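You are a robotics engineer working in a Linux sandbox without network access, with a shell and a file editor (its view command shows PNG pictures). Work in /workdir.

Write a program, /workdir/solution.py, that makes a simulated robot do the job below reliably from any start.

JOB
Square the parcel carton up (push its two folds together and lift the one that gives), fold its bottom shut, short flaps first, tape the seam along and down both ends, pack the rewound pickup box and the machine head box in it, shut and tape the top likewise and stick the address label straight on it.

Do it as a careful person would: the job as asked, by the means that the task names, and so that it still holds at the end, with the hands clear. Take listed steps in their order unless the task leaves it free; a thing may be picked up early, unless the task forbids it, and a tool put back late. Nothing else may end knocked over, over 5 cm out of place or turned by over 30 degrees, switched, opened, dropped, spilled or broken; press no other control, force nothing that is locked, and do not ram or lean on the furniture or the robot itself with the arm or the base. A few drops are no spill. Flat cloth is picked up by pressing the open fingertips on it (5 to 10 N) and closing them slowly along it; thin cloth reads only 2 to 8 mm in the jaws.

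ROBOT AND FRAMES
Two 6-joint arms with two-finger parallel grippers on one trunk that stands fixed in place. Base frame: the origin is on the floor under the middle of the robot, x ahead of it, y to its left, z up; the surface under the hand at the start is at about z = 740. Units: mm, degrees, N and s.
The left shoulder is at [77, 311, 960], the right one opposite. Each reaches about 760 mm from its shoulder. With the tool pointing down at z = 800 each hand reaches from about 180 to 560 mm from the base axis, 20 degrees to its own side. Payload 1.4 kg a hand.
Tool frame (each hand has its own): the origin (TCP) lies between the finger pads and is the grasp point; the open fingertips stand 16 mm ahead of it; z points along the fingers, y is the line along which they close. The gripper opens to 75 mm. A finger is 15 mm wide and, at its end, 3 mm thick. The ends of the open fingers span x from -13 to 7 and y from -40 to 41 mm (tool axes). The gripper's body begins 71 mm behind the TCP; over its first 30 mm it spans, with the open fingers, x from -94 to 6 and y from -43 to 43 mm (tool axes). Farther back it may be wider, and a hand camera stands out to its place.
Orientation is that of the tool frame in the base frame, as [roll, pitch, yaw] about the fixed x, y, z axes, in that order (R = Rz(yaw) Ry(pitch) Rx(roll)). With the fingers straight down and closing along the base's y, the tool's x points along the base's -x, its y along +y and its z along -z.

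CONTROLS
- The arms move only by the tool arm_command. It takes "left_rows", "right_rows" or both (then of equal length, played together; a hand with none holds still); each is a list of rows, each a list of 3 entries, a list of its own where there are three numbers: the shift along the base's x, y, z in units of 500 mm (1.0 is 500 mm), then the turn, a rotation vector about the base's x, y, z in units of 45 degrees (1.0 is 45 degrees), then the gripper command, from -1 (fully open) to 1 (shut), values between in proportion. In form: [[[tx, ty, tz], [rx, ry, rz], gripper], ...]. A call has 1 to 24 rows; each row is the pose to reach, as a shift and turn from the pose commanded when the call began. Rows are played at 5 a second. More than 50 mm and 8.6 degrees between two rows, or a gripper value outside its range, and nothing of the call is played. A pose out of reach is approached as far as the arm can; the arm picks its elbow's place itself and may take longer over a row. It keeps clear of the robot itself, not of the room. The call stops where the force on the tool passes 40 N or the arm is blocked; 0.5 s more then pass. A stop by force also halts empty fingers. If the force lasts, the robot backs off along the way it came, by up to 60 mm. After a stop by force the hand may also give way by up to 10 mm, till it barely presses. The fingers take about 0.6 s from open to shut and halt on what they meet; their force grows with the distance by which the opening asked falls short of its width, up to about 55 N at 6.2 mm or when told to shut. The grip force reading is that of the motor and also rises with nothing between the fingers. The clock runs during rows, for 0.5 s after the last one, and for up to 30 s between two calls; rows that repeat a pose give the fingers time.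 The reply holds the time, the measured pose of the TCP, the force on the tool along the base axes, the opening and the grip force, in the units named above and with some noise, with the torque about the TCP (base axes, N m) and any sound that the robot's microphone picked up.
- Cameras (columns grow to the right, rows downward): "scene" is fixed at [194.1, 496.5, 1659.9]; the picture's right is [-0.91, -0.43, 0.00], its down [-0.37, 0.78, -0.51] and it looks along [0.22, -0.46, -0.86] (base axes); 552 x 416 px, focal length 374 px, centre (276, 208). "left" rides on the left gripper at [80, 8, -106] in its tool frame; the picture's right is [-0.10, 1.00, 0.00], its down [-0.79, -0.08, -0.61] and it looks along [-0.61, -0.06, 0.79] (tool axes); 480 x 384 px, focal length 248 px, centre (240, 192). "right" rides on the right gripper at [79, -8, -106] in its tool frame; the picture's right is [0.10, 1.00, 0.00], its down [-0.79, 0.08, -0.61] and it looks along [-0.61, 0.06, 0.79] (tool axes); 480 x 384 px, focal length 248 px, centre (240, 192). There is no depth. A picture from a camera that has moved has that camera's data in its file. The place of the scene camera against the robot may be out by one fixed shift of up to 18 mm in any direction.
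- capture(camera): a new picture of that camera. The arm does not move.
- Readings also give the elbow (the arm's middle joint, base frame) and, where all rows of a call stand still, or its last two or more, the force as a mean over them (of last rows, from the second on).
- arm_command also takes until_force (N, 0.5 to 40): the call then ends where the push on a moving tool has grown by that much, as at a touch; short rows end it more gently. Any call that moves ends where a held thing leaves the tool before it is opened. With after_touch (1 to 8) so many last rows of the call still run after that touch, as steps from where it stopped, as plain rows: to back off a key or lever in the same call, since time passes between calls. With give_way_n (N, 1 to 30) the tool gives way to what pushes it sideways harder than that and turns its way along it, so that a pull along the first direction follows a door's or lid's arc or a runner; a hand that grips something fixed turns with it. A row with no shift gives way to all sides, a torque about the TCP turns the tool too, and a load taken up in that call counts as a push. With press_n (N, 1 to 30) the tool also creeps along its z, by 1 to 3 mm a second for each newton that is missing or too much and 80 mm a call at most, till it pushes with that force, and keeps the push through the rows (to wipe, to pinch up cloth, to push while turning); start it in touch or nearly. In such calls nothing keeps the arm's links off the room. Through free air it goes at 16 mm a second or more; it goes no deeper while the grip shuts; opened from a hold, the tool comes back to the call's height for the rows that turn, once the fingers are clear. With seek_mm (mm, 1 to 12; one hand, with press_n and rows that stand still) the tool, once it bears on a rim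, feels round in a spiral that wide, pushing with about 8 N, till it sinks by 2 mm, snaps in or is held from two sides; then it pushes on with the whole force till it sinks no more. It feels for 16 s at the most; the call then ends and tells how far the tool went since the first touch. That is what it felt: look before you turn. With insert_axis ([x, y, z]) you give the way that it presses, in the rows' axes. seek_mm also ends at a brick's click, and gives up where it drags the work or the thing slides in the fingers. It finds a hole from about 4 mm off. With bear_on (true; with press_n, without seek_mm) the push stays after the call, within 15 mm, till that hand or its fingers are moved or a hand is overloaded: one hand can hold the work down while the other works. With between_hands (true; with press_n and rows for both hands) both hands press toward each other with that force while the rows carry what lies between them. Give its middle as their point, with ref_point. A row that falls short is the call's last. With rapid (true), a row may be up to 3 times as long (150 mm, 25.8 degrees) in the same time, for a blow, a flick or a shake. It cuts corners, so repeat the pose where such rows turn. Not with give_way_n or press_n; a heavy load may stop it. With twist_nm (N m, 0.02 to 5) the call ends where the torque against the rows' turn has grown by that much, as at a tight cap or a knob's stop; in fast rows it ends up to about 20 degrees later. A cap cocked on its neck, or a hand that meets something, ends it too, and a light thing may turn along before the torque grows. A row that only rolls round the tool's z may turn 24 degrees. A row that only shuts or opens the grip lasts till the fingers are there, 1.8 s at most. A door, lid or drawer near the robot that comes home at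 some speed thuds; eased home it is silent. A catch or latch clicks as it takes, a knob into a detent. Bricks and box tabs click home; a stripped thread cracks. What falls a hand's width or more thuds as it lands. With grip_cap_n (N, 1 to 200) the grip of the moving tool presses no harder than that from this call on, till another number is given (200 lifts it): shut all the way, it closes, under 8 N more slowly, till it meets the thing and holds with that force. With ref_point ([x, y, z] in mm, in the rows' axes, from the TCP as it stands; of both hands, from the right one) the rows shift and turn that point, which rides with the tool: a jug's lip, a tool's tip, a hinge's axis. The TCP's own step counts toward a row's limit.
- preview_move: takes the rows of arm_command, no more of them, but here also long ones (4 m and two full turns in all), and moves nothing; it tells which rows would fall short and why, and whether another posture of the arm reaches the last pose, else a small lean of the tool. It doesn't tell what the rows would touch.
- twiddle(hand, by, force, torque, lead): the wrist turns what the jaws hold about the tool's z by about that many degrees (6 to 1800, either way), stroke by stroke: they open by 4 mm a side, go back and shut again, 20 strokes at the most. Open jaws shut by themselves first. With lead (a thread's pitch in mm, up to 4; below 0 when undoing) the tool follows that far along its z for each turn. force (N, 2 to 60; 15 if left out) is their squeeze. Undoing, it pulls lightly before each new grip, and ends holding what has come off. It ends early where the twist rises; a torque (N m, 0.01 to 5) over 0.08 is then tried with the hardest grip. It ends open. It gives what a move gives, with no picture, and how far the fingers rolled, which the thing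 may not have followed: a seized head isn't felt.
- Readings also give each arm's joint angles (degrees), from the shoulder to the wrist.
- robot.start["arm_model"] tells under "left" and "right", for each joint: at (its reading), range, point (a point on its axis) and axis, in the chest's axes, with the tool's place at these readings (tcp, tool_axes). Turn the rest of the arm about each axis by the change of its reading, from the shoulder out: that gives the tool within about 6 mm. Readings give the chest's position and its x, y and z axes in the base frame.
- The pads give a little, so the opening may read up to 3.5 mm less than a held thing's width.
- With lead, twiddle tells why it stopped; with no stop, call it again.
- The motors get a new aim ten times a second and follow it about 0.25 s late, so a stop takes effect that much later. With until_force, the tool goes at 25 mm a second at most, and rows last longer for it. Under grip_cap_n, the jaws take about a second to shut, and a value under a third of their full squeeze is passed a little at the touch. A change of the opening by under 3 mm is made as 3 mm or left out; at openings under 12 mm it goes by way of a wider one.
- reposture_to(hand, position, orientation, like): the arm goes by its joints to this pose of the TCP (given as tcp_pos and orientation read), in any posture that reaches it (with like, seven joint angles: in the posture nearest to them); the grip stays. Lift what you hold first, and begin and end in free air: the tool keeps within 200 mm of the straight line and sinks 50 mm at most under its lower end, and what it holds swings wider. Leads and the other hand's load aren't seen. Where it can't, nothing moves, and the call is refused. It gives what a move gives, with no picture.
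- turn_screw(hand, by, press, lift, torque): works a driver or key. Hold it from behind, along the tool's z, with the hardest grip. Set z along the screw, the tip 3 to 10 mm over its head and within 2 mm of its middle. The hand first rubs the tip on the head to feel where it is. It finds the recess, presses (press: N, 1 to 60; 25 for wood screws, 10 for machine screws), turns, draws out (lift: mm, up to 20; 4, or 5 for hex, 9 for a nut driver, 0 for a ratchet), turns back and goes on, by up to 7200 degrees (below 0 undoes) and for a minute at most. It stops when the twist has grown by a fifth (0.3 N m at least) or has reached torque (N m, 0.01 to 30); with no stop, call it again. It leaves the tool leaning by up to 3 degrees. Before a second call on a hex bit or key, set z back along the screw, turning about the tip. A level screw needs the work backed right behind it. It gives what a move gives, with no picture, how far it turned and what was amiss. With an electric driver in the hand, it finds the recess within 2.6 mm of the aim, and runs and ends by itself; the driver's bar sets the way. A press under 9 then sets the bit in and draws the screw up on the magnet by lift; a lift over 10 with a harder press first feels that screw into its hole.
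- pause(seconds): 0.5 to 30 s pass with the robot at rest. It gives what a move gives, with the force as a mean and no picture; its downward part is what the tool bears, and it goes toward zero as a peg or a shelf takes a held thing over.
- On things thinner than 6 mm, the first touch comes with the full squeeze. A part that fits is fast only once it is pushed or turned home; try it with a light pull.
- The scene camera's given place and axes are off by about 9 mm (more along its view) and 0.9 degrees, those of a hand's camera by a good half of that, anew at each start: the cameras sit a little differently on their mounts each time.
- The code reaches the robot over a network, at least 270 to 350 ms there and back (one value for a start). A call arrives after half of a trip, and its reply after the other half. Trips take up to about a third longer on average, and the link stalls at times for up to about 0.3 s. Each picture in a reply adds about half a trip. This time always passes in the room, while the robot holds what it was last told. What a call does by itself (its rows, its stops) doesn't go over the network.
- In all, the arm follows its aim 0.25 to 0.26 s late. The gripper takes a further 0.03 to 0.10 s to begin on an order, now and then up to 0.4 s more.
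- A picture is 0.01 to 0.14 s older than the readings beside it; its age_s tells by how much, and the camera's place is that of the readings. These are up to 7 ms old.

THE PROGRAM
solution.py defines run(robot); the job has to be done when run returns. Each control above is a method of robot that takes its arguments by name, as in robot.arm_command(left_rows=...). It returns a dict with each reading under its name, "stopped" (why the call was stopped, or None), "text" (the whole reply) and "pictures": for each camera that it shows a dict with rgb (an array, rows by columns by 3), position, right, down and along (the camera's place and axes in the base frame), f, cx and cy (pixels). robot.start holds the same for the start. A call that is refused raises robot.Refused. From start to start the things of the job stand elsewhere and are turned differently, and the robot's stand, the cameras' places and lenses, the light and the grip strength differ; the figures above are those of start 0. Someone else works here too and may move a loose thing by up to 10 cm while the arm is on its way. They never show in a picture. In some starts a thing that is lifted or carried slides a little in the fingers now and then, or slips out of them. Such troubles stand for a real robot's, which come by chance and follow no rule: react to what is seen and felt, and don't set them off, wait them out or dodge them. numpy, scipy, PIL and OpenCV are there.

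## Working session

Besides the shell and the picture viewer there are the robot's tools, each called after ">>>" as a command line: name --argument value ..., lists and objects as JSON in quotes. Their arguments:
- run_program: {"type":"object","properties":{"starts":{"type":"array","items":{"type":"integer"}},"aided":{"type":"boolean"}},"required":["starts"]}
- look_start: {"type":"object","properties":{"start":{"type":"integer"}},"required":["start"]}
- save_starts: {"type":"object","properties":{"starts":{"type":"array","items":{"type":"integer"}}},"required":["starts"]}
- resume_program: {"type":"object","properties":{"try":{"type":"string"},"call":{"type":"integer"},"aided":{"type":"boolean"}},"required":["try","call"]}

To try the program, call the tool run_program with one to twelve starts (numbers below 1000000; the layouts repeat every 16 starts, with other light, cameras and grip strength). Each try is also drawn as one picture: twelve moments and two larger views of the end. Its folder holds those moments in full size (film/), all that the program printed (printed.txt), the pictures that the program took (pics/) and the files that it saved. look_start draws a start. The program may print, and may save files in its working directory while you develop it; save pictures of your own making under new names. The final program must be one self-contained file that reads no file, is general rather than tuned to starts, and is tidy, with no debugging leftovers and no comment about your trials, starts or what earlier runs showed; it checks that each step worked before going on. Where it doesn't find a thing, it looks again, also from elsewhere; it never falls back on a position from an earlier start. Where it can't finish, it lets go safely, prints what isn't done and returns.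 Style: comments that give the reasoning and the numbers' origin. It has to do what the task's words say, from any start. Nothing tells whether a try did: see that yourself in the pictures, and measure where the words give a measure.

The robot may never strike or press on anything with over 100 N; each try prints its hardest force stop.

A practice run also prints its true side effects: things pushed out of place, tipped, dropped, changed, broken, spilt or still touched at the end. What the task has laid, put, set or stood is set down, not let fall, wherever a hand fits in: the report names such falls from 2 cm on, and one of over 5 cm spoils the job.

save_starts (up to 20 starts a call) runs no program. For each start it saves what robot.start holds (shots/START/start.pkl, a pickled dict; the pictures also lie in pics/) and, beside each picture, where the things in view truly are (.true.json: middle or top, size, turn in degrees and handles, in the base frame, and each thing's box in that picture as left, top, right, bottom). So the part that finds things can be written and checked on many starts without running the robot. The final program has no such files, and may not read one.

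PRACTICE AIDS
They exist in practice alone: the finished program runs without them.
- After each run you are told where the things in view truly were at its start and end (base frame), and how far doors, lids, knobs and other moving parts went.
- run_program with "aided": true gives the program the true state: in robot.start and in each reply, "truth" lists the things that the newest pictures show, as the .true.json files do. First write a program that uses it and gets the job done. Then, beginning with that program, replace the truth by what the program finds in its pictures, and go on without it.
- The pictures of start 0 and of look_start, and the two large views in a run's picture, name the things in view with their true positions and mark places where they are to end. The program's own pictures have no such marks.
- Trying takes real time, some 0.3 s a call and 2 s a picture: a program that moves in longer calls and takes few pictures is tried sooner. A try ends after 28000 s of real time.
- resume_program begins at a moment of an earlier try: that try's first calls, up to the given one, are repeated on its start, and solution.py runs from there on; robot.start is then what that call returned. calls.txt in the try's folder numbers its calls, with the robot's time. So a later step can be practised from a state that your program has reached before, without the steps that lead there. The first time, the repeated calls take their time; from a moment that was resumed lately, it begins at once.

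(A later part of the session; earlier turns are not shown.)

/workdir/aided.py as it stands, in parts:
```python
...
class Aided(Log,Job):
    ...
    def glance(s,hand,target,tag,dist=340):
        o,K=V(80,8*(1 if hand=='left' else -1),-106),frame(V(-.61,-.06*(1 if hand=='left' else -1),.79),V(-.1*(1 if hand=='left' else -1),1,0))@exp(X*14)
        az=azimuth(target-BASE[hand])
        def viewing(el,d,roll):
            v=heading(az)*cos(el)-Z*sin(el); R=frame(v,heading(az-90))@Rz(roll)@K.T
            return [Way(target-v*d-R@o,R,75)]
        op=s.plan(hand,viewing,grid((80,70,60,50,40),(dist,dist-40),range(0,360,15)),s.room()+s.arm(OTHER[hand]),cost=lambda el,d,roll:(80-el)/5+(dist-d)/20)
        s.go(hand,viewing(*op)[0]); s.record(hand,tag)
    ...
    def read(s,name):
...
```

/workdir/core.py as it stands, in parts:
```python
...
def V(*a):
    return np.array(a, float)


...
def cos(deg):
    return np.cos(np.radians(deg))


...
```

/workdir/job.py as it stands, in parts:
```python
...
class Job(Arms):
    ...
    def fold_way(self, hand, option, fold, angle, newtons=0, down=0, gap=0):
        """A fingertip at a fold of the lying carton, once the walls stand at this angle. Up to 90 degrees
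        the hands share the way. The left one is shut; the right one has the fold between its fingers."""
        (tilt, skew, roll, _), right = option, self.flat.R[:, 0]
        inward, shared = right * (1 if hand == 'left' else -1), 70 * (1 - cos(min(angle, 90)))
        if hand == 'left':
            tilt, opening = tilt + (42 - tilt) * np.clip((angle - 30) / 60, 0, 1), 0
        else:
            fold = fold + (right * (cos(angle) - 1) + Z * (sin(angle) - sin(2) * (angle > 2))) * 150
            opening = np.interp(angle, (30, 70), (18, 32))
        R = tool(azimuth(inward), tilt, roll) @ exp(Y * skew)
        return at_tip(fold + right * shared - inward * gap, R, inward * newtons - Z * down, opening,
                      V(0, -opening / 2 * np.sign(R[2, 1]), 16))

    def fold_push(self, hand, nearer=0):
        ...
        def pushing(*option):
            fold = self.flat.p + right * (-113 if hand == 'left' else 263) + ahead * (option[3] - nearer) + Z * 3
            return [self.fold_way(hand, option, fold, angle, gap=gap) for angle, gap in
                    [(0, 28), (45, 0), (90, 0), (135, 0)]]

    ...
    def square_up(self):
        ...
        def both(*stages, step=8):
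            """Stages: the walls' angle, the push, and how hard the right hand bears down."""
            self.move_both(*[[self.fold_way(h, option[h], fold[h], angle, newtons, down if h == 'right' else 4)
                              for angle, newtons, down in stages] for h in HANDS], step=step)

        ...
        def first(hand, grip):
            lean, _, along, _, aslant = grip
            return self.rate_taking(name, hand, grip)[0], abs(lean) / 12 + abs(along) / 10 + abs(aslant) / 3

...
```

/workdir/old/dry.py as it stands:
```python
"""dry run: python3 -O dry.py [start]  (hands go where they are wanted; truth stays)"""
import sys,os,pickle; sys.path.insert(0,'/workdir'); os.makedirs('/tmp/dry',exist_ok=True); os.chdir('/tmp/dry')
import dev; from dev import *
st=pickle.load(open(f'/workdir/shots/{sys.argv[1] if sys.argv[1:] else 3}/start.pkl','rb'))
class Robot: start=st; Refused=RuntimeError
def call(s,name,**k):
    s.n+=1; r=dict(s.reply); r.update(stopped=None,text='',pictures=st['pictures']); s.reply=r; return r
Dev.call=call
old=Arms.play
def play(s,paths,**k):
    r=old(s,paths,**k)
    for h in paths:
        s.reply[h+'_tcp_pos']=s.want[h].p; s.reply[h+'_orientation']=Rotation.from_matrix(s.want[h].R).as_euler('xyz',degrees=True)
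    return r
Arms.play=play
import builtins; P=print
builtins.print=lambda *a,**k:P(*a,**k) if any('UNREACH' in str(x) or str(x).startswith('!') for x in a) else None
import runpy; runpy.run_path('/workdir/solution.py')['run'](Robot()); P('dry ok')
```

```bash
cd /workdir; cat aided.py dry.py t7.py show.sh recs.py dry.sh
```

```text
"""dev: the job with the truth in place of the eyes; logs, checkpoints, recorded pictures"""
import os, pickle, glob, time, json, traceback, re
from job import *
import lay
np.set_printoptions(precision=0, suppress=True, linewidth=220)
def I(v): return '['+' '.join(f'{x:.0f}' for x in v)+']'
KNOWN='/workdir/known'
class Log:
    said={}; n=0; clock=0; quiet=(); cams=('scene',); step=''
    def call(s,name,**k):
        s.n+=1; r=super().call(name,**k); s.clock=r.get('time',s.clock)
        for t in r.get('truth') or []: s.truth[t['name']]=t; s.seen[t['name']]=s.n
        if name=='arm_command':
            x=[l for l in r['text'].split('\n') if not l.startswith(('left_','right_','chest','time','left joints','right joints'))]
            if x==['heard: rip']: s.rip=True
            elif x or r['stopped']: s.say(f'  #{s.n} !',r['stopped'] or '',' '.join(x)[:200])
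        return r
    def say(s,*a):
        with open('log.txt','a') as f: print(*a,file=f)
    def record(s,cam,tag):
        r=s.call('capture',camera=cam); pic=r['pictures'][cam]
        d=dict(pic=pic,cam=cam,tag=tag,step=s.step,n=s.n,pose={h:s.pose(h) for h in HANDS},opening={h:s.opening(h) for h in HANDS},truth=r.get('truth'),
               state={k:v for k,v in s.__dict__.items() if k in('carton','flaps','shear','gun','hold','goods','label','flat','spot','carries','things','seam')})
        os.makedirs('rec',exist_ok=True); pickle.dump(d,open(f'rec/{s.n:04d}.pkl','wb')); return pic
    def brief(s):
        T=s.truth; t=T.get('parcel carton',{})
        a=' '.join(f"{n[14]}{n.split()[3][0].upper()}={x['now']:.0f}" for n,x in sorted(T.items()) if n.startswith('parcel carton ') and 'now' in x and not n.endswith(('back wall','right wall')) and abs(x['now'])>2.5)
        i=T.get('parcel carton inside',{})
        a+=' RIP'*s.__dict__.pop('rip',False)
        return f"{a} in{I(i.get('top',[]))} y{i.get('yaw',0):.0f} t{t.get('tilt',0):.0f}"
    def note(s,tag,*more):
        for c in s.extra.get(tag.split()[0],s.cams): s.record(c,tag)
        s.say(f"#{s.n} t{s.reply['time']:.0f} {tag}",*[I(m) if isinstance(m,np.ndarray) else m for m in more],*[f"{h[0]}:e{I(s.error(h)[0])}F{I(s.exerted(h))}o{s.opening(h):.0f}" for h in HANDS if s.want[h] is not s.said.get(h) and tag!='roll'],'|',s.brief()); s.said=dict(s.want)
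        end='bottom' if s.step[-1]=='1' else 'top'; F=[t['now'] for n,t in s.truth.items() if n.endswith(end+' flap') and s.seen.get(n,0)>s.n-3] if s.step[:4]=='shut' else []
        if tag=='shut' and min(F+[90])<75 or tag=='flattened' and max(F+[0])<60: raise Trouble('flaps')
    def planned(s,hand,path,option,score):
        s.say('   plan',hand,path.__name__,tuple(x if isinstance(x,str) else int(x) for x in option),round(score)); super().planned(hand,path,option,score)
    extra={'closing':(),'landing':(),'roll':(),'over':('scene','left','right'),'peeled':('scene','left','right'),'laid':('scene','left','right'),'gun':('scene','right'),'shut':('scene','left')}
    def save(s):
        d=dict(s.__dict__); d.pop('robot'); d['reply']={k:v for k,v in s.reply.items() if k!='pictures'}
        pickle.dump(d,open(f"ck_{s.step.replace(' ','_')}_{s.n}_t{s.clock:.2f}.pkl",'wb'))
class Aided(Log,Job):
    def __init__(s,robot):
        s.truth={}; s.seen={}; s.k=int(os.getcwd().split('start')[-1])%16
        if os.path.exists(f'{KNOWN}/{s.k}.json'): s.truth.update(json.load(open(f'{KNOWN}/{s.k}.json')))
        for t in robot.start.get('truth') or []: s.truth[t['name']]=t
        super().__init__(robot)
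    def glance(s,hand,target,tag,dist=340):
        o,K=V(80,8*(1 if hand=='left' else -1),-106),frame(V(-.61,-.06*(1 if hand=='left' else -1),.79),V(-.1*(1 if hand=='left' else -1),1,0))@exp(X*14)
        az=azimuth(target-BASE[hand])
        def viewing(el,d,roll):
            v=heading(az)*cos(el)-Z*sin(el); R=frame(v,heading(az-90))@Rz(roll)@K.T
            return [Way(target-v*d-R@o,R,75)]
        op=s.plan(hand,viewing,grid((80,70,60,50,40),(dist,dist-40),range(0,360,15)),s.room()+s.arm(OTHER[hand]),cost=lambda el,d,roll:(80-el)/5+(dist-d)/20)
        s.go(hand,viewing(*op)[0]); s.record(hand,tag)
    def peek(s,hand,target,az,tag):
        o,K=V(80,8*(1 if hand=='left' else -1),-106),frame(V(-.61,-.06*(1 if hand=='left' else -1),.79),V(-.1*(1 if hand=='left' else -1),1,0))@exp(X*14)
        def viewing(el,d,roll,da):
            v=heading(az+da)*cos(el)-Z*sin(el); R=frame(v,heading(az+da-90))@Rz(roll)@K.T
            return [Way(target-v*d-R@o,R,75)]
        op=s.plan(hand,viewing,grid((10,20,30,40,50,60),(180,220,260),range(0,360,30),range(-60,61,20)),s.room()+s.arm(OTHER[hand]),cost=lambda el,d,roll,da:el/10+abs(da)/10)
        s.go(hand,viewing(*op)[0]); s.record(hand,tag)
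    def ends(s):
        c=s.carton; az=azimuth(c.R[:,0]); s.peek('left',c.top(113,0,-25),az+180,'left end'); s.peek('right',c.top(-113,0,-25),az,'right end')
    def survey(s):
        pts=[V(x,y,760) for x in(300,450,600) for y in range(-550,400,100)]
        for h in HANDS: s.park(h,*pts)
        s.record('scene','survey'); s.edge=lay.EDGE[s.k]; s.read('carton'); m=s.flat.p+s.flat.R[:,0]*75
        g=s.truth.get('red tape gun')
        s.glance('right',np.array(g['centre'],float) if g else V(m[0],m[1]-350,769),'gun'); s.glance('right',m,'flat',380)
        s.glance('left',(np.array(s.truth['rewound pickup box']['centre'])+s.truth['address label']['centre'])/2,'board')
        for n in('gun','label',*GOODS): s.read(n)
        T=s.truth; B=lambda t:[Box(np.array(t['centre'],float),Rz(t['yaw']),t['size'])]
        s.things['feeder']=[Box(s.label.p+s.label.R[:,0]*26-Z*38,s.label.R,(118,120,75))]
        s.things['board']=B(T['olive work board']) if 'olive work board' in T else [Box(V(*(s.things['feeder'][0].c*.42+sum(g.p for g in s.goods.values())*.29)[:2],746),s.label.R,(320,200,12))]
        t=T.get('carton leaflet',{'centre':[s.edge+525,s.flat.p[1]-90],'yaw':-90}); n=heading(t['yaw']+90)
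        s.things['leaflet']=[Box(V(*t['centre'][:2],872)-n*28,frame(unit(n*96+Z*265),heading(t['yaw'])),(420,44,282))]
        s.things['cloth']=[Box(V(T['red tape gun']['centre'][0]+10,T['red tape gun']['centre'][1]-250,760),np.eye(3),(170,170,40))]
        for h,P in (('right',[(470,-300,820),(340,-230,900),(450,-40,820)]),('left',[(370,-90,820),(520,40,900),(420,230,890)])):
            for p in P: s.show_fingers(h,V(*p)); s.record('scene','fingers '+h); s.record(h,'fingers '+h)
            s.park(h,*pts)
        os.makedirs(KNOWN,exist_ok=True)
        if not os.path.exists(f'{KNOWN}/{s.k}.json'): json.dump(T,open(f'{KNOWN}/{s.k}.json','w'))
    def read(s,name):
        T=s.truth
        if name=='carton':
            t=T['parcel carton inside']; top=np.array(t['top'],float)
            if not hasattr(s,'carton'):
                R=Rz(t['yaw']); s.flat=Pose(V(*(top+R[:,1]*44.5)[:2],TABLE),R); s.things['carton']=[Box(s.flat.p+R@V(75,0,6),R,(376,253,12))]; return s.flat.p
            c=s.carton; az=azimuth(c.R[:,0]); R=Rz(wrap(t['yaw']-az,180))@c.R
            m=top+R[:,2]*44.5*(-1 if c.foot==ON_FLAPS else 1); m[2]=c.c[2]
            W=sorted((s.seen.get(n,0),T[n]['now'] if 'back' not in n else 180-T[n]['now']) for n in T if n.endswith('wall') and 'now' in T[n]); s.shear=W[-1][1]
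            m=m-R[:,0]*76.75*cos(s.shear); s.carton=Carton(m,R,c.foot,cos(s.shear)*(1 if c.foot==ON_FLAPS else -1)); return m
        if name=='gun':
            g=T['red tape gun']; G=Rz(g['yaw']); s.gun=Pose(V(*(np.array(g['centre'])+G@V(142,-51.5,0))[:2],769),G); s.things['gun']=gun_boxes(s.gun); return s.gun.p
        if name=='label':
            t=T['address label']; s.label=Pose(np.array(t['centre'],float),Rz(t['yaw']+90)); return s.label.p
        t=T[name]; old=s.goods.get(name); yaw=t['yaw'] if old is None else azimuth(old.R[:,0])+wrap(t['yaw']-azimuth(old.R[:,0]),180)
        s.goods[name]=Pose(V(*t['centre'][:2],t['foot_top_z'][1]),Rz(yaw)); s.things[name]=[box_of(name,s.goods[name])]; return s.goods[name].p
    def confirm(s,name):
        was=(s.carton.c if hasattr(s,'carton') else s.flat.p) if name=='carton' else s.gun.p if name=='gun' else s.label.p if name=='label' else s.goods[name].p
        for c in 'scene','left','right': s.record(c,'confirm '+name)
        d=s.read(name)-was
        if np.linalg.norm(d)>4: s.say('   confirm',name,'moved',I(d))
        if np.linalg.norm(d)>25: raise Moved(name)
    def true_roller(s):
        g=s.truth['red tape gun']; c=np.array(g['centre'],float); d=np.array(g['handles'][0])-c; G=s.held_gun().R
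        a=unit(G@V(-89,-17,0)); G=exp(np.degrees(cross(a,unit(d))))@G
        return c+G@V(142,-51.5,0)
    def roller_offset(s):
        for c in 'left','scene': s.record(c,'align')
        s.read('carton'); return (s.true_roller()-s.carton.top(0,0))@s.carton.R
    def find_flat(s):
        for h in HANDS: s.park(h,*[s.flat.p+s.flat.R@V(x,y,0) for x in(-113,75,263) for y in(-126,126)])
        s.record('scene','flat'); was=s.flat; s.read('carton'); s.say('   flat',I(s.flat.p),'off',I(s.flat.p-was.p),round(azimuth(s.flat.R[:,0])))
    def find_carton(s):
        for h in HANDS: s.park(h,s.carton.c,*[s.carton.at(x,y,50) for x in(-100,100) for y in(-70,70)])
        s.record('scene','find'); was=s.carton
        if s.seen.get('parcel carton inside')!=s.n: s.glance('right',s.carton.c,'find',380)
        s.read('carton'); s.things['carton']=grown([s.carton.block(CARD if s.step in('find3','find3b','find7') else FLAP)],5)
        s.say('   found',I(s.carton.c),'az',round(azimuth(s.carton.R[:,0])),'off',I(s.carton.c-was.c),'shear',s.shear,s.brief())
        if s.shear<40: raise Trouble('flat')
def main(robot,cls=Aided,until=None,**attrs):
    b=cls(robot) if robot.start.get('time',1)<.01 else cls.__new__(cls); first=None; t0=time.time()
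    if robot.start.get('time',1)>=.01:
        k=os.getcwd().split('_')[-1]; T=robot.start['time']; f=min(sorted(glob.glob(f"/workdir/runs/*_{k}/ck_*.pkl"),key=os.path.getmtime)[::-1],key=lambda f:round(abs(float(f.split('_t')[-1][:-4])-T),2))
        Carton.__new__.__defaults__=(0.,); b.__dict__.update(pickle.load(open(f,'rb'))); b.robot=robot; b.__dict__.setdefault('sounds',[]); first=b.step; b.say('resumed',f)
    b.__dict__.update(attrs)
    try:
        for name,step in b.steps():
            if first and name!=first: continue
            first=None; b.step=name; b.save(); b.say(f"== {name} call {b.n} t{b.reply['time']:.0f} real {time.time()-t0:.0f}")
            if name==until: break
            for _ in range(3):
                try: step(); break
                except Moved as e: b.say('   MOVED',e)
    except Exception:
        b.say(traceback.format_exc()[-700:]); print('failed in',b.step)
    return b
"""dry run: python3 dry.py layout...  (hands go where they are wanted; things are where they are expected)"""
import sys,os,pickle; sys.path.insert(0,'/workdir')
from aided import *
class Dry(Aided):
    def call(s,name,**k):
        s.n+=1; r=dict(s.reply); r.update(stopped=None,text='',time=r['time']+.9+.2*len(k.get('left_rows',k.get('right_rows',[])))); s.reply=r; return r
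    def record(s,*a): pass
    def note(s,tag,*a):
        if tag=='landing':
            p=s.want['right'].p.copy(); p[2]=max(p[2],s.carton.foot+TABLE+106); s.reply['right_tcp_pos']=p; s.want['right']=s.want['right']._replace(p=p)
    def save(s): pass
    def reaches(s,*a): return True
    def confirm(s,n): pass
    def roller_offset(s): return V(0,0,0)
    def find_flat(s): s.things['carton']=[Box(s.flat.p+s.flat.R@V(75,0,6),s.flat.R,(376,253,12))]; s.say('   drawn to',I(s.flat.p))
    def find_carton(s):
        for h in HANDS: s.park(h,s.carton.c,*[s.carton.at(x,y,50) for x in(-100,100) for y in(-70,70)])
        s.things['carton']=grown([s.carton.block(CARD if s.step in('find3','find3b','find7') else FLAP)],5)
    def play(s,paths,**k):
        for h,rows in paths.items():
            rows=list(itertools.accumulate(rows,fill,initial=s.want[h]))[1:]
            q,m,_=ik(h,np.array([w.p for w in rows]),np.array([w.R for w in rows]))
            if m.min()<3: s.say('  UNREACHABLE',h,m.argmin(),len(m),I(q[m.argmin()]),m.min().round())
        super().play(paths,**k)
        for h in paths:
            s.reply[h+'_tcp_pos']=s.want[h].p; s.reply[h+'_orientation']=Rotation.from_matrix(s.want[h].R).as_euler('xyz',degrees=True); s.reply[h+'_opening']=s.want[h].opening
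    def planned(s,hand,path,option,score):
        if path.__name__ not in('parking','viewing') and score<int(os.environ.get('SC',14)): s.say('   plan',hand,path.__name__,tuple(x if isinstance(x,str) else int(x) for x in option),round(score))
    def survey(s):
        T=s.truth; T.update(lay.layout(s.k)); c,C=lay.flat(s.k)
        T.setdefault('red tape gun',dict(centre=[lay.EDGE[s.k]+220,c[1]-390,769],yaw=-5))
        global KNOWN
        import aided; aided.KNOWN='/tmp/dry/known'; super().survey(); aided.KNOWN='/workdir/known'
def setup(k,root='dry'):
    d=f'/tmp/{root}/start{k}'; os.makedirs(d,exist_ok=True); os.chdir(d); open('log.txt','w')
    class Robot: start=pickle.load(open(f'/workdir/shots/{k}/start.pkl','rb')); Refused=RuntimeError
    return Robot()
def surveyed(k):
    b=Dry(setup(k,'dry2')); b.glance=lambda *a,**k:None; b.park=lambda *a:None; b.survey(); del b.park; b.choose_spot(); return b
if __name__=='__main__':
    for k in map(int,sys.argv[1:]): main(setup(k),Dry,until=os.environ.get('UNTIL'))
from dry import *
for k in range(16):
    b=surveyed(k); o=[f'{k} e{b.edge} flat{I(b.flat.p[:2])} {azimuth(b.flat.R[:,0]):.0f} gun{I(within(b.gun,CARRYING[0]).p[:2])}/{azimuth(b.gun.R[:,0]):.0f}']
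    b.say=lambda *a:None; b.go=lambda *a:None; b.move=lambda *a,**k:None
    b.take_gun=lambda *a:None; b.put_gun=lambda g:b.things.update(gun=gun_boxes(g)); b.turn_gun()
    if b.draw_near(): o.append(f'->{I(b.flat.p[:2])}')
    for hand in HANDS:
        path,options,cost=b.fold_push(hand); b.planned=lambda h,p,op,sc:o.append(f'{h[0]}{tuple(map(int,op))}={sc:.0f}'); b.plan(hand,path,options,b.room('carton','board'),b.things['board'],cost=cost)
    print(*o)
#!/bin/bash
# show.sh run [from-step] : log without plans of parking
for d in /workdir/runs/$1*; do echo "#### $d"; if [ -n "$2" ]; then sed -n "/== $2/,\$p" $d/log.txt; else cat $d/log.txt; fi | grep -v -e 'parking' -e 'viewing' -e "heard: rip$" | cut -c1-${W:-190}; done
"""recs.py run n1 n2 ... [-c cols] [-s scale] [-b x0,y0,x1,y1]: montage of recorded pictures -> v/a.png; no numbers: list"""
import pickle,sys,glob
from PIL import Image,ImageDraw
from tools import montage
import job; job.Carton.__new__.__defaults__=(0.,)
a=sys.argv[1:]; opt={'-c':'3','-s':'.9','-b':''}
for k in opt:
    if k in a: i=a.index(k); opt[k]=a[i+1]; del a[i:i+2]
ims=[]; run=None
if len(a)==1:
    print(' '.join(f"{d['n']}{d['cam'][0]}:{d['tag']}" for d in (pickle.load(open(f,'rb')) for f in sorted(glob.glob(f'runs/{a[0]}*/rec/*.pkl'))))); sys.exit()
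for x in a:
    if run is None or not x.isdigit(): run=x; continue
    d=pickle.load(open(glob.glob(f'runs/{run}*/rec/{int(x):04d}.pkl')[0],'rb')); im=Image.fromarray(d['pic']['rgb'])
    if opt['-b'] and d['cam']=='scene':
        im=im.crop(tuple(map(int,opt['-b'].split(',')))); im=im.resize((480,int(480*im.height/im.width)),Image.LANCZOS)
    ImageDraw.Draw(im).text((3,3),f"{x} {d['tag']}",fill=(255,255,0)); ims.append(im)
montage(ims,int(opt['-c']),'v/a.png',float(opt['-s']))
#!/bin/bash
# dry.sh layouts... (UNTIL=step)
echo "$@" | xargs -n1 -P2 python3 /workdir/dry.py
for k in "$@"; do echo -n "## $k: "; grep -v '^==' /tmp/dry/start$k/log.txt | grep -v -E '^ *(File|~|\^|try|self|raise|return|\(|Trace)' | tr '\n' ';' | sed -e 's/   plan //g' -e 's/, /,/g' -e 's/right /R /g' -e 's/left /L /g' -e 's/  UNREACHABLE [^;]*;/U;/g' | cut -c1-${W:-900}; echo; done
```

```bash
cd /workdir; sed -i "s/b.park=lambda \*a:None; b.survey(); del b.park;/b.park=lambda *a:None; b.show_fingers=lambda *a:None; b.survey(); del b.park;/" dry.py; time python3 t7.py; grep -H '== square' runs/076*/log.txt; cat solution.py
```

```text
0 e273 flat[520 -142] -108 gun[458 -546]/0 ->[482 -129] l(16, -6, -90, -30)=7 r(32, 0, 90, 0)=22
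1 e213 flat[400 -219] -83 gun[371 -670]/23 l(8, 0, -90, 15)=10 r(20, -6, 90, 0)=23
2 e200 flat[431 -222] -125 gun[320 -571]/-11 ->[399 -199] l(24, -18, -90, -15)=19 r(40, 0, 90, 15)=21
3 e193 flat[375 -42] -99 gun[363 -440]/-22 l(24, 0, -90, -15)=22 r(24, 0, 90, -30)=22
4 e253 flat[458 -96] -78 gun[369 -428]/-7 l(8, 0, -90, 0)=22 r(12, -6, 90, 0)=22
5 e257 flat[462 -134] -86 gun[445 -616]/-6 l(16, 0, -90, -30)=22 r(28, -6, 90, 0)=21
6 e177 flat[381 -53] -95 gun[326 -454]/-5 l(24, 0, -90, 0)=23 r(20, 0, 90, 0)=24
7 e263 flat[463 -60] -76 gun[414 -416]/6 l(24, 0, -90, 0)=38 r(20, -6, 90, -30)=24
8 e357 flat[553 -251] -112 gun[517 -609]/0 ->[447 -208] l(24, -18, -90, -15)=23 r(32, 0, 90, 0)=38
9 e373 flat[550 -177] -94 gun[508 -546]/0 ->[461 -171] l(24, 0, -90, -30)=28 r(12, 0, 90, -30)=24
10 e200 flat[404 -72] -86 gun[305 -534]/-3 l(8, 0, -90, 15)=6 r(24, 0, 90, -15)=23
11 e243 flat[462 -127] -110 gun[387 -539]/12 l(12, -6, -90, -15)=3 r(32, 0, 90, -30)=22
12 e193 flat[388 -240] -90 gun[358 -647]/0 l(24, -18, -90, -30)=21 r(28, -6, 90, 0)=20
13 e367 flat[492 -21] -90 gun[490 -470]/-8 ->[452 -21] l(24, -18, -90, -30)=14 r(28, 0, 90, -30)=21
14 e257 flat[409 -158] -106 gun[406 -559]/-5 l(20, 0, -90, 15)=-1 r(32, 0, 90, -15)=24
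15 e283 flat[468 -90] -68 gun[475 -480]/-6 l(24, 0, -90, -15)=27 r(8, -12, 90, -30)=26
runs/076_start0/log.txt:== square call 71 t126 real 188
runs/076_start1/log.txt:== square call 66 t119 real 185
runs/076_start10/log.txt:== square call 62 t107 real 160
runs/076_start11/log.txt:== square call 66 t118 real 178
runs/076_start13/log.txt:== square call 75 t142 real 218
runs/076_start15/log.txt:== square call 64 t111 real 175
runs/076_start2/log.txt:== square call 73 t131 real 206
runs/076_start4/log.txt:== square call 61 t103 real 151
runs/076_start5/log.txt:== square call 67 t119 real 181
runs/076_start7/log.txt:== square call 64 t115 real 177
runs/076_start8/log.txt:== square call 73 t133 real 206
runs/076_start9/log.txt:== square call 69 t128 real 187
import sys; sys.path.insert(0,'/workdir')
from aided import *
def run(robot): main(robot,until='shut1')
real	0m32.736s
user	0m31.666s
sys	0m0.302s
```

```bash
cd /workdir; sed -i "s/until='shut1'/until='stand1'/" solution.py
```

```text
(no output)
```

>>> resume_program --try "runs/076_start7" --call 64 --aided true

```text
start 7: the program ran to its end; ended at 171 s after 32 calls; force stops 1, the hardest at 40 N; side effects: parcel back is still touched; parcel left is still touched; picture: runs/077_start7/film.png
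truly, at the start (base frame, mm): parcel carton middle [463.0, -60.0, 742.0], turned -76.0 degrees; rewound pickup box middle [531.0, 327.0, 772.0], turned -8.0 degrees; parcel carton inside top [420.0, -71.0, 818.0], turned -76.0 degrees; machine head box middle [519.0, 238.0, 769.0], turned -8.0 degrees; address label middle [679.0, 261.0, 827.0], turned -98.0 degrees; parcel carton left bottom flap middle [372.0, -47.0, 748.0], turned to 0.0 degrees (shut 90.0, open 0.0); parcel carton front bottom flap middle [377.0, -82.0, 742.0], turned to 0.0 degrees (shut 90.0, open 0.0); parcel carton left wall middle [455.0, -26.0, 748.0], turned to 2.0 degrees (shut 90.0, open 0.0); parcel carton back bottom flap middle [415.0, -227.0, 751.0], turned to 0.0 degrees (shut 90.0, open 0.0); parcel carton left top flap middle [537.0, -4.0, 748.0], turned to 0.0 degrees (shut 90.0, open 0.0); parcel carton back wall middle [501.0, -205.0, 751.0], turned to 178.0 degrees (shut 90.0, open 0.0); parcel carton front top flap middle [549.0, -37.0, 742.0], turned to 0.0 degrees (shut 90.0, open 0.0); parcel carton back top flap middle [587.0, -183.0, 751.0], turned to 0.0 degrees (shut 90.0, open 0.0)
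truly, at the end (base frame, mm): parcel carton middle [475.0, -37.0, 750.0], turned -83.0 degrees; rewound pickup box middle [531.0, 327.0, 772.0], turned -8.0 degrees; parcel carton inside top [431.0, -38.0, 827.0], turned -83.0 degrees; machine head box middle [519.0, 238.0, 769.0], turned -8.0 degrees; address label middle [679.0, 261.0, 827.0], turned -98.0 degrees; parcel carton left wall middle [467.0, 32.0, 808.0], turned to 52.6 degrees (shut 90.0, open 0.0); parcel carton right wall middle [495.0, -188.0, 821.0], turned to 52.6 degrees (shut 90.0, open 0.0); parcel carton left bottom flap middle [382.0, 22.0, 810.0], turned to 0.0 degrees (shut 90.0, open 0.0); parcel carton right bottom flap middle [411.0, -199.0, 822.0], turned to -0.0 degrees (shut 90.0, open 0.0); parcel carton back wall middle [487.0, -119.0, 879.0], turned to 127.4 degrees (shut 90.0, open 0.0); parcel carton back bottom flap middle [399.0, -130.0, 880.0], turned to 0.0 degrees (shut 90.0, open 0.0); parcel carton left top flap middle [551.0, 43.0, 807.0], turned to 0.0 degrees (shut 90.0, open 0.0); parcel carton front bottom flap middle [387.0, -48.0, 752.0], turned to 0.1 degrees (shut 90.0, open 0.0); parcel carton right top flap middle [580.0, -177.0, 820.0], turned to -0.0 degrees (shut 90.0, open 0.0); parcel carton back top flap middle [575.0, -107.0, 878.0], turned to 0.0 degrees (shut 90.0, open 0.0); olive work board middle [612.0, 270.0, 746.0], turned -98.0 degrees
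truly, parts that move: parcel carton left bottom flap turns from 90 (shut) to 0 (open) degrees: 0 at the start, 0 to 0 on the way, 0 at the end; parcel carton front bottom flap turns from 90 (shut) to 0 (open) degrees: 0 at the start, 0 to 0.1 on the way, 0.1 at the end; parcel carton left wall turns from 90 (shut) to 0 (open) degrees: 2 at the start, 2 to 56.2 on the way, 52.6 at the end; parcel carton back bottom flap turns from 90 (shut) to 0 (open) degrees: 0 at the start, 0 to 0 on the way, 0 at the end; parcel carton left top flap turns from 90 (shut) to 0 (open) degrees: 0 at the start, 0 to 0 on the way, 0 at the end; parcel carton back wall turns from 90 (shut) to 0 (open) degrees: 178 at the start, 123.8 to 178 on the way, 127.4 at the end; parcel carton front top flap turns from 90 (shut) to 0 (open) degrees: 0 at the start, 0 to 0.2 on the way, 0.2 at the end; parcel carton back top flap turns from 90 (shut) to 0 (open) degrees: 0 at the start, 0 to 0 on the way, 0 at the end
failed in square
```

```bash
cd /workdir; ./show.sh 077
```

```text
#### /workdir/runs/077_start7
resumed /workdir/runs/076_start7/ck_square_64_t115.40.pkl
== square call 64 t115 real 0
   plan left pushing (24, 0, -90, 0) 38
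   plan right pushing (20, -6, 90, -30) 24
#74 t136 closing 739 741 l:e[-6 10 1]F[1 -3 -7]o0 r:e[-1 -2 3]F[0 1 -5]o18 |  in[420 -71 818] y-76 t0
#76 t139 closing 420 1.3 l:e[1 2 0]F[0 -1 -5]o0 r:e[-2 -1 -2]F[1 0 0]o18 |  in[420 -71 818] y-76 t0
#77 t141 closing 408 -0.2 l:e[1 2 0]F[0 -1 -5]o0 r:e[-2 -1 -3]F[1 0 1]o18 |  in[420 -71 818] y-76 t0
#78 t142 closing 400 -0.8 l:e[1 2 0]F[0 -1 -5]o0 r:e[-2 -2 -4]F[1 0 1]o18 |  in[420 -71 818] y-76 t0
#79 t144 closing 393 -0.3 l:e[1 2 0]F[0 -1 -5]o0 r:e[-1 -3 -4]F[0 0 1]o18 |  in[420 -65 819] y-76 t0
#80 t145 closing 384 -0.3 l:e[1 2 0]F[0 -1 -5]o0 r:e[-1 -3 -4]F[0 0 1]o18 |  in[421 -56 819] y-77 t0
#81 t147 closing 376 1.0 l:e[1 2 0]F[0 -1 -5]o0 r:e[-2 -2 -3]F[0 0 1]o18 |  in[421 -47 818] y-77 t0
#82 t148 closing 368 1.1 l:e[1 1 0]F[0 -1 -5]o0 r:e[-1 -2 -2]F[0 0 0]o18 |  in[421 -39 819] y-78 t0
#83 t150 closing 366 0.8 l:e[1 2 0]F[0 -1 -5]o0 r:e[0 -8 -2]F[0 1 -0]o18 |  in[422 -37 819] y-78 t0
#84 t151 closing 4 362 1.8 l:e[0 -0 0]F[1 -4 -4]o0 r:e[-1 -1 -0]F[-1 4 -0]o18 |  in[422 -37 819] y-78 t0
#85 t153 closing 8 358 0.9 l:e[-0 0 0]F[2 -8 -4]o0 r:e[-3 -0 0]F[-2 8 -0]o19 |  in[421 -37 819] y-78 t0
#86 t154 closing 13 354 0.8 l:e[-0 1 1]F[3 -13 -5]o0 r:e[-4 -0 0]F[-3 13 -0]o19 |  in[421 -37 819] y-78 t0
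#87 t156 closing 17 351 1.4 l:e[0 1 2]F[4 -17 -5]o0 r:e[-5 -2 1]F[-3 17 -1]o19 |  in[420 -37 819] y-79 t0
#88 t157 closing 21 349 1.3 l:e[4 1 2]F[5 -21 -5]o0 r:e[-8 -3 1]F[-3 19 -1]o20 |  in[422 -37 819] y-80 t0
#89 t159 closing lift 0 l:e[6 2 2]F[4 -21 -4]o0 r:e[-11 -4 1]F[-3 20 -1]o19 | lW=10 in[423 -37 819] y-81 t0
#90 t161 closing lift 6 l:e[9 3 2]F[4 -21 -5]o0 r:e[-14 2 12]F[-3 20 -4]o19 | lW=22 in[424 -37 819] y-82 t0
#91 t163 closing lift 15 l:e[13 5 3]F[4 -21 -5]o0 r:e[-18 12 25]F[-2 19 -8]o19 | lW=37 in[427 -38 819] y-83 t0
#93 t167 opened l:e[3 43 1]F[3 -18 -16]o0 r:e[-2 1 -1]F[-0 2 0]o32 | lW=56 in[431 -38 826] y-82 t3
  #94 ! stopped in row 3 (left hand): the force on the tool passed its limit at 40 N (the readings are from after the stop); the commanded pose is now the measured one stops so far: 1, the h
down in stages] for h in HANDS], step=step)
                      ^^^^^^^^^^^^^^^^^^^^^^^^^^^^^^^^^^^^^^^^^^^^^^^^^^^^^^^^^^^^^^^
  File "/workdir/core.py", line 408, in move_both
    return self.play({'left': self.line('left', left, step, turn),
           ~~~~~~~~~^^^^^^^^^^^^^^^^^^^^^^^^^^^^^^^^^^^^^^^^^^^^^^
                      'right': self.line('right', right, step, turn)})
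                      ^^^^^^^^^^^^^^^^^^^^^^^^^^^^^^^^^^^^^^^^^^^^^^^^
  File "/workdir/job.py", line 203, in play
    raise Trouble(stopped)
job.Trouble: stopped in row 3 (left hand): the force on the tool passed its limit at 40 N (the readings are from after the stop); the commanded pose is now the measured one
```

```bash
cd /workdir; python3 - <<'E'
s=open('job.py').read()
s=s.replace("""inward, shared = right * (1 if hand == 'left' else -1), 70 * (1 - cos(min(angle, 90)))
        if hand == 'left':
            tilt, opening = tilt + (42 - tilt) * np.clip((angle - 30) / 60, 0, 1), 0
""","""inward, shared = right * (1 if hand == 'left' else -1), np.interp(angle, (60, 90), (0, 70))
        if hand == 'left':
            # A tip that is pushed along the table digs in, so it is lifted first.
            fold = fold + Z * np.interp(angle, (44, 60), (0, 12))
            tilt, opening = np.interp(angle, (58, 90), (tilt, 42)), 0
""")
s=s.replace("down if h == 'right' else 4)","down if h == 'right' else 4 * (angle < 40))")
s=s.replace("[(0, 28), (45, 0), (90, 0), (135, 0)]]","[(0, 28), (58, 0), (90, 0), (135, 0)]]")
open('job.py','w').write(s)
s=open('aided.py').read()
s=s.replace("""        s.glance('right',np.array(g['centre'],float) if g else V(m[0],m[1]-350,769),'gun'); s.glance('right',m,'flat',380)
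        s.glance('left',(np.array(s.truth['rewound pickup box']['centre'])+s.truth['address label']['centre'])/2,'board')
""","""        if not s.quick or not g or 'address label' not in s.truth:
            s.glance('right',np.array(g['centre'],float) if g else V(m[0],m[1]-350,769),'gun'); s.glance('right',m,'flat',380)
            s.glance('left',(np.array(s.truth['rewound pickup box']['centre'])+s.truth['address label']['centre'])/2,'board')
""")
s=s.replace("            for p in P: s.show_fingers","            if s.quick: break\n            for p in P: s.show_fingers")
s=s.replace("said={}; n=0;","quick=False; said={}; n=0;")
open('aided.py','w').write(s)
E
ls known; python3 t7.py | cut -d' ' -f1,7-
```

```text
0.json
1.json
10.json
11.json
13.json
15.json
2.json
3.json
4.json
5.json
7.json
8.json
9.json
0 -546]/0 ->[435 -114] l(24, 0, -90, 0)=3 r(32, 0, 90, 0)=45
1 -670]/23 l(12, 0, -90, 15)=5 r(20, -6, 90, 0)=23
2 -571]/-11 ->[399 -199] l(24, -18, -90, -15)=19 r(40, 0, 90, 15)=21
3 -440]/-22 l(24, 0, -90, -15)=22 r(24, 0, 90, -30)=22
4 -428]/-7 l(8, 0, -90, 0)=22 r(12, -6, 90, 0)=22
5 -616]/-6 l(16, 0, -90, -30)=22 r(28, -6, 90, 0)=21
6 -454]/-5 l(24, 0, -90, 0)=23 r(20, 0, 90, 0)=24
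7 -416]/6 l(24, 0, -90, 0)=48 r(20, -6, 90, -30)=24
8 -609]/0 ->[447 -208] l(24, -18, -90, -15)=22 r(32, 0, 90, 0)=38
9 -546]/0 ->[461 -171] l(24, 0, -90, -30)=28 r(12, 0, 90, -30)=24
10 -534]/-3 l(8, 0, -90, 15)=6 r(24, 0, 90, -15)=23
11 -539]/12 l(16, -6, -90, -15)=1 r(32, 0, 90, -30)=22
12 -647]/0 l(20, -12, -90, -30)=19 r(28, -6, 90, 0)=21
13 -470]/-8 ->[452 -21] l(24, -18, -90, -30)=14 r(28, 0, 90, -30)=21
14 -559]/-5 l(12, 0, -90, 0)=-1 r(32, 0, 90, -15)=24
15 -480]/-6 l(24, 0, -90, -15)=27 r(8, -12, 90, -30)=26
```

>>> resume_program --try "runs/076_start7" --call 64 --aided true

```text
start 7: the program ran to its end; ended at 204 s after 49 calls; force stops 0; side effects: none; picture: runs/078_start7/film.png
truly, at the start (base frame, mm): parcel carton middle [463.0, -60.0, 742.0], turned -76.0 degrees; rewound pickup box middle [531.0, 327.0, 772.0], turned -8.0 degrees; parcel carton inside top [420.0, -71.0, 818.0], turned -76.0 degrees; machine head box middle [519.0, 238.0, 769.0], turned -8.0 degrees; address label middle [679.0, 261.0, 827.0], turned -98.0 degrees; parcel carton left bottom flap middle [372.0, -47.0, 748.0], turned to 0.0 degrees (shut 90.0, open 0.0); parcel carton front bottom flap middle [377.0, -82.0, 742.0], turned to 0.0 degrees (shut 90.0, open 0.0); parcel carton left wall middle [455.0, -26.0, 748.0], turned to 2.0 degrees (shut 90.0, open 0.0); parcel carton back bottom flap middle [415.0, -227.0, 751.0], turned to 0.0 degrees (shut 90.0, open 0.0); parcel carton left top flap middle [537.0, -4.0, 748.0], turned to 0.0 degrees (shut 90.0, open 0.0); parcel carton back wall middle [501.0, -205.0, 751.0], turned to 178.0 degrees (shut 90.0, open 0.0); parcel carton front top flap middle [549.0, -37.0, 742.0],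 turned to 0.0 degrees (shut 90.0, open 0.0); parcel carton back top flap middle [587.0, -183.0, 751.0], turned to 0.0 degrees (shut 90.0, open 0.0)
truly, at the end (base frame, mm): parcel carton middle [474.0, -88.0, 742.0], turned -82.0 degrees; rewound pickup box middle [531.0, 327.0, 772.0], turned -8.0 degrees; machine head box middle [519.0, 238.0, 769.0], turned -8.0 degrees; address label middle [679.0, 261.0, 827.0], turned -98.0 degrees; parcel carton back bottom flap middle [388.0, -108.0, 895.0], turned to 0.0 degrees (shut 90.0, open 0.0); parcel carton back wall middle [475.0, -96.0, 895.0], turned to 93.0 degrees (shut 90.0, open 0.0); parcel carton back top flap middle [563.0, -83.0, 895.0], turned to 0.0 degrees (shut 90.0, open 0.0); parcel carton right bottom flap middle [407.0, -215.0, 818.0], turned to -0.0 degrees (shut 90.0, open 0.0); parcel carton left bottom flap middle [375.0, 7.0, 819.0], turned to 0.0 degrees (shut 90.0, open 0.0); parcel carton right wall middle [491.0, -202.0, 819.0], turned to 87.0 degrees (shut 90.0, open 0.0); parcel carton left wall middle [459.0, 19.0, 819.0], turned to 87.0 degrees (shut 90.0, open 0.0); parcel carton right top flap middle [575.0, -190.0, 818.0], turned to -0.0 degrees (shut 90.0, open 0.0); parcel carton left top flap middle [543.0, 31.0, 819.0], turned to 0.0 degrees (shut 90.0, open 0.0); parcel carton front bottom flap middle [386.0, -101.0, 742.0], turned to 0.9 degrees (shut 90.0, open 0.0); olive work board middle [612.0, 270.0, 746.0], turned -98.0 degrees; carton leaflet middle [780.0, -161.0, 873.0], turned -85.0 degrees
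truly, parts that move: parcel carton left bottom flap turns from 90 (shut) to 0 (open) degrees: 0 at the start, 0 to 0 on the way, 0 at the end; parcel carton front bottom flap turns from 90 (shut) to 0 (open) degrees: 0 at the start, 0 to 0.9 on the way, 0.9 at the end; parcel carton left wall turns from 90 (shut) to 0 (open) degrees: 2 at the start, 2 to 135 on the way, 87 at the end; parcel carton back bottom flap turns from 90 (shut) to 0 (open) degrees: 0 at the start, 0 to 0 on the way, 0 at the end; parcel carton left top flap turns from 90 (shut) to 0 (open) degrees: 0 at the start, 0 to 0 on the way, 0 at the end; parcel carton back wall turns from 90 (shut) to 0 (open) degrees: 178 at the start, 45 to 178 on the way, 93 at the end; parcel carton front top flap turns from 90 (shut) to 0 (open) degrees: 0 at the start, 0 to 0.2 on the way, 0.2 at the end; parcel carton back top flap turns from 90 (shut) to 0 (open) degrees: 0 at the start, 0 to 0 on the way, 0 at the end
```

```bash
cd /workdir; ./show.sh 078 | tail -n +18
```

```text
#87 t156 closing 17 352 1.2 l:e[0 1 2]F[4 -17 -5]o0 r:e[-5 -2 1]F[-3 17 -1]o19 |  in[421 -36 819] y-79 t0
#88 t157 closing 21 349 1.5 l:e[3 1 3]F[5 -21 -5]o0 r:e[-7 -3 1]F[-3 19 -1]o20 |  in[423 -36 819] y-79 t0
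#89 t159 closing lift 1 l:e[4 1 3]F[5 -21 -5]o0 r:e[-11 -4 1]F[-3 20 -0]o19 | lW=10 in[422 -36 819] y-80 t0
#90 t161 closing lift 6 l:e[4 1 3]F[5 -21 -5]o0 r:e[-12 -0 11]F[-3 20 -3]o19 | lW=22 in[422 -37 819] y-80 t0
#91 t163 closing lift 15 l:e[5 1 3]F[5 -21 -5]o0 r:e[-13 9 26]F[-3 20 -8]o19 | lW=37 in[422 -37 819] y-81 t0
#93 t167 opened l:e[0 7 -5]F[0 -4 1]o0 r:e[-2 1 1]F[-0 3 -0]o32 | lW=77 in[428 -64 822] y-80 t2
#95 t170 upright l:e[4 14 -8]F[0 -6 -0]o0 r:e[-6 -1 -2]F[-0 3 -7]o32 | lW=93 in[428 -64 822] y-80 t1
#98 t174 left away l:e[-1 0 -4]F[-0 1 1]o0 | lW=93 in[428 -64 822] y-80 t0
#100 t177 overbent r:e[-3 9 -5]F[-0 0 -5]o32 | lW=115 in[428 -64 822] y-80 t0
#102 t180 overbent r:e[-5 6 -8]F[0 -1 -5]o32 | lW=134 in[432 -96 818] y-81 t0
#104 t182 overbent r:e[-0 -4 3]F[-0 3 -12]o32 | lW=135 in[432 -96 818] y-81 t0
== find1 call 105 t187 real 152
   found [475 -93 818] az 98 off [5 8 0] shear 87.0 lW=87 in[430 -95 818] y-82 t0
== stand1 call 113 t203 real 176
```

```bash
cd /workdir; for k in 0 2 4 5 8 10 13 15; do echo "## $k"; sed -n '/== find1/,$p' runs/076_start$k/log.txt | grep -E 'found|folded|folding 55|dragged|Trouble|plan right camm' | cut -c1-150 | head -9; done
```

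```text
## 0
   found [443 -150 818] az 82 off [4 41 0] shear 37.80000000000001 lW=38 rB=-3 in[407 -84 866] y-98 t30
    if s.shear<40: raise Trouble('flat')
job.Trouble: flat
## 2
   found [392 -241 818] az 61 off [27 20 0] shear 34.400000000000006 lW=34 in[384 -164 818] y-119 t0
    if s.shear<40: raise Trouble('flat')
job.Trouble: flat
## 4
   found [464 -121 818] az 98 off [-9 45 0] shear 30.0 lW=30 in[411 -61 818] y-82 t0
    if s.shear<40: raise Trouble('flat')
job.Trouble: flat
## 5
   found [462 -189 818] az 90 off [-3 15 0] shear 53.0 lW=53 in[418 -143 818] y-90 t0
#134 t235 dragged r:e[3 -0 12]F[0 -1 -3]o2 | bB=5 lW=63 in[371 -105 915] y-59 t89
   found [389 -129 866] az 122 off [29 -9 0] shear 62.5 bB=5 lW=62 in[370 -99 911] y-58 t90
#151 t263 dragged l:e[1 -1 0]F[0 0 -0]o75 r:e[-1 -0 3]F[0 1 -2]o2 | bB=5 fB=3 lW=61 in[337 -96 912] y-59 t90
   found [355 -129 866] az 121 off [-5 -9 0] shear 61.2 bB=5 lW=61 in[336 -97 911] y-59 t90
   plan right camming (-14, 0, 6, 0) 21
#166 t288 folding 55 l:e[0 -0 0]F[0 0 -0]o75 r:e[-23 35 45]F[5 -3 -14]o0 | bB=5 bT=4 lB=4 lW=64 in[336 -97 911] y-59 t90
#172 t299 folded left r:e[-4 7 -6]F[0 -3 -0]o0 | bB=5 bT=5 lB=-120 lW=68 in[336 -97 911] y-59 t90
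   found [408 -267 866] az 125 off [53 -138 0] shear 64.9 bB=5 bT=5 lB=-64 lW=65 in[389 -240 911] y-55 t90
## 8
   found [457 -247 818] az 65 off [-3 7 0] shear 65.1 lW=65 in[430 -199 818] y-115 t0
#135 t246 dragged r:e[2 0 7]F[-0 -1 -1]o3 | bB=12 lW=77 in[459 -108 915] y-52 t90
   found [473 -124 866] az 130 off [24 -4 0] shear 75.8 bB=6 lW=76 in[461 -110 911] y-50 t90
   plan right camming (-14, 0, 18, -20) 23
#152 t282 folding 55 l:e[1 -1 0]F[0 0 -0]o75 r:e[-10 18 29]F[2 -0 -10]o0 | bB=6 bT=4 lB=3 lW=77 in[461 -110 911] y-50 t90
    raise Trouble(stopped)
job.Trouble: stopped in row 6 (right hand): the arm was blocked (hand on something outside); the commanded pose is now the measured one
## 10
   found [413 -124 818] az 97 off [6 25 0] shear 19.7 lW=20 in[360 -58 819] y-83 t0
    if s.shear<40: raise Trouble('flat')
job.Trouble: flat
## 13
   found [465 -57 818] az 86 off [7 36 0] shear 19.7 lW=20 in[426 18 818] y-94 t0
    if s.shear<40: raise Trouble('flat')
job.Trouble: flat
## 15
```

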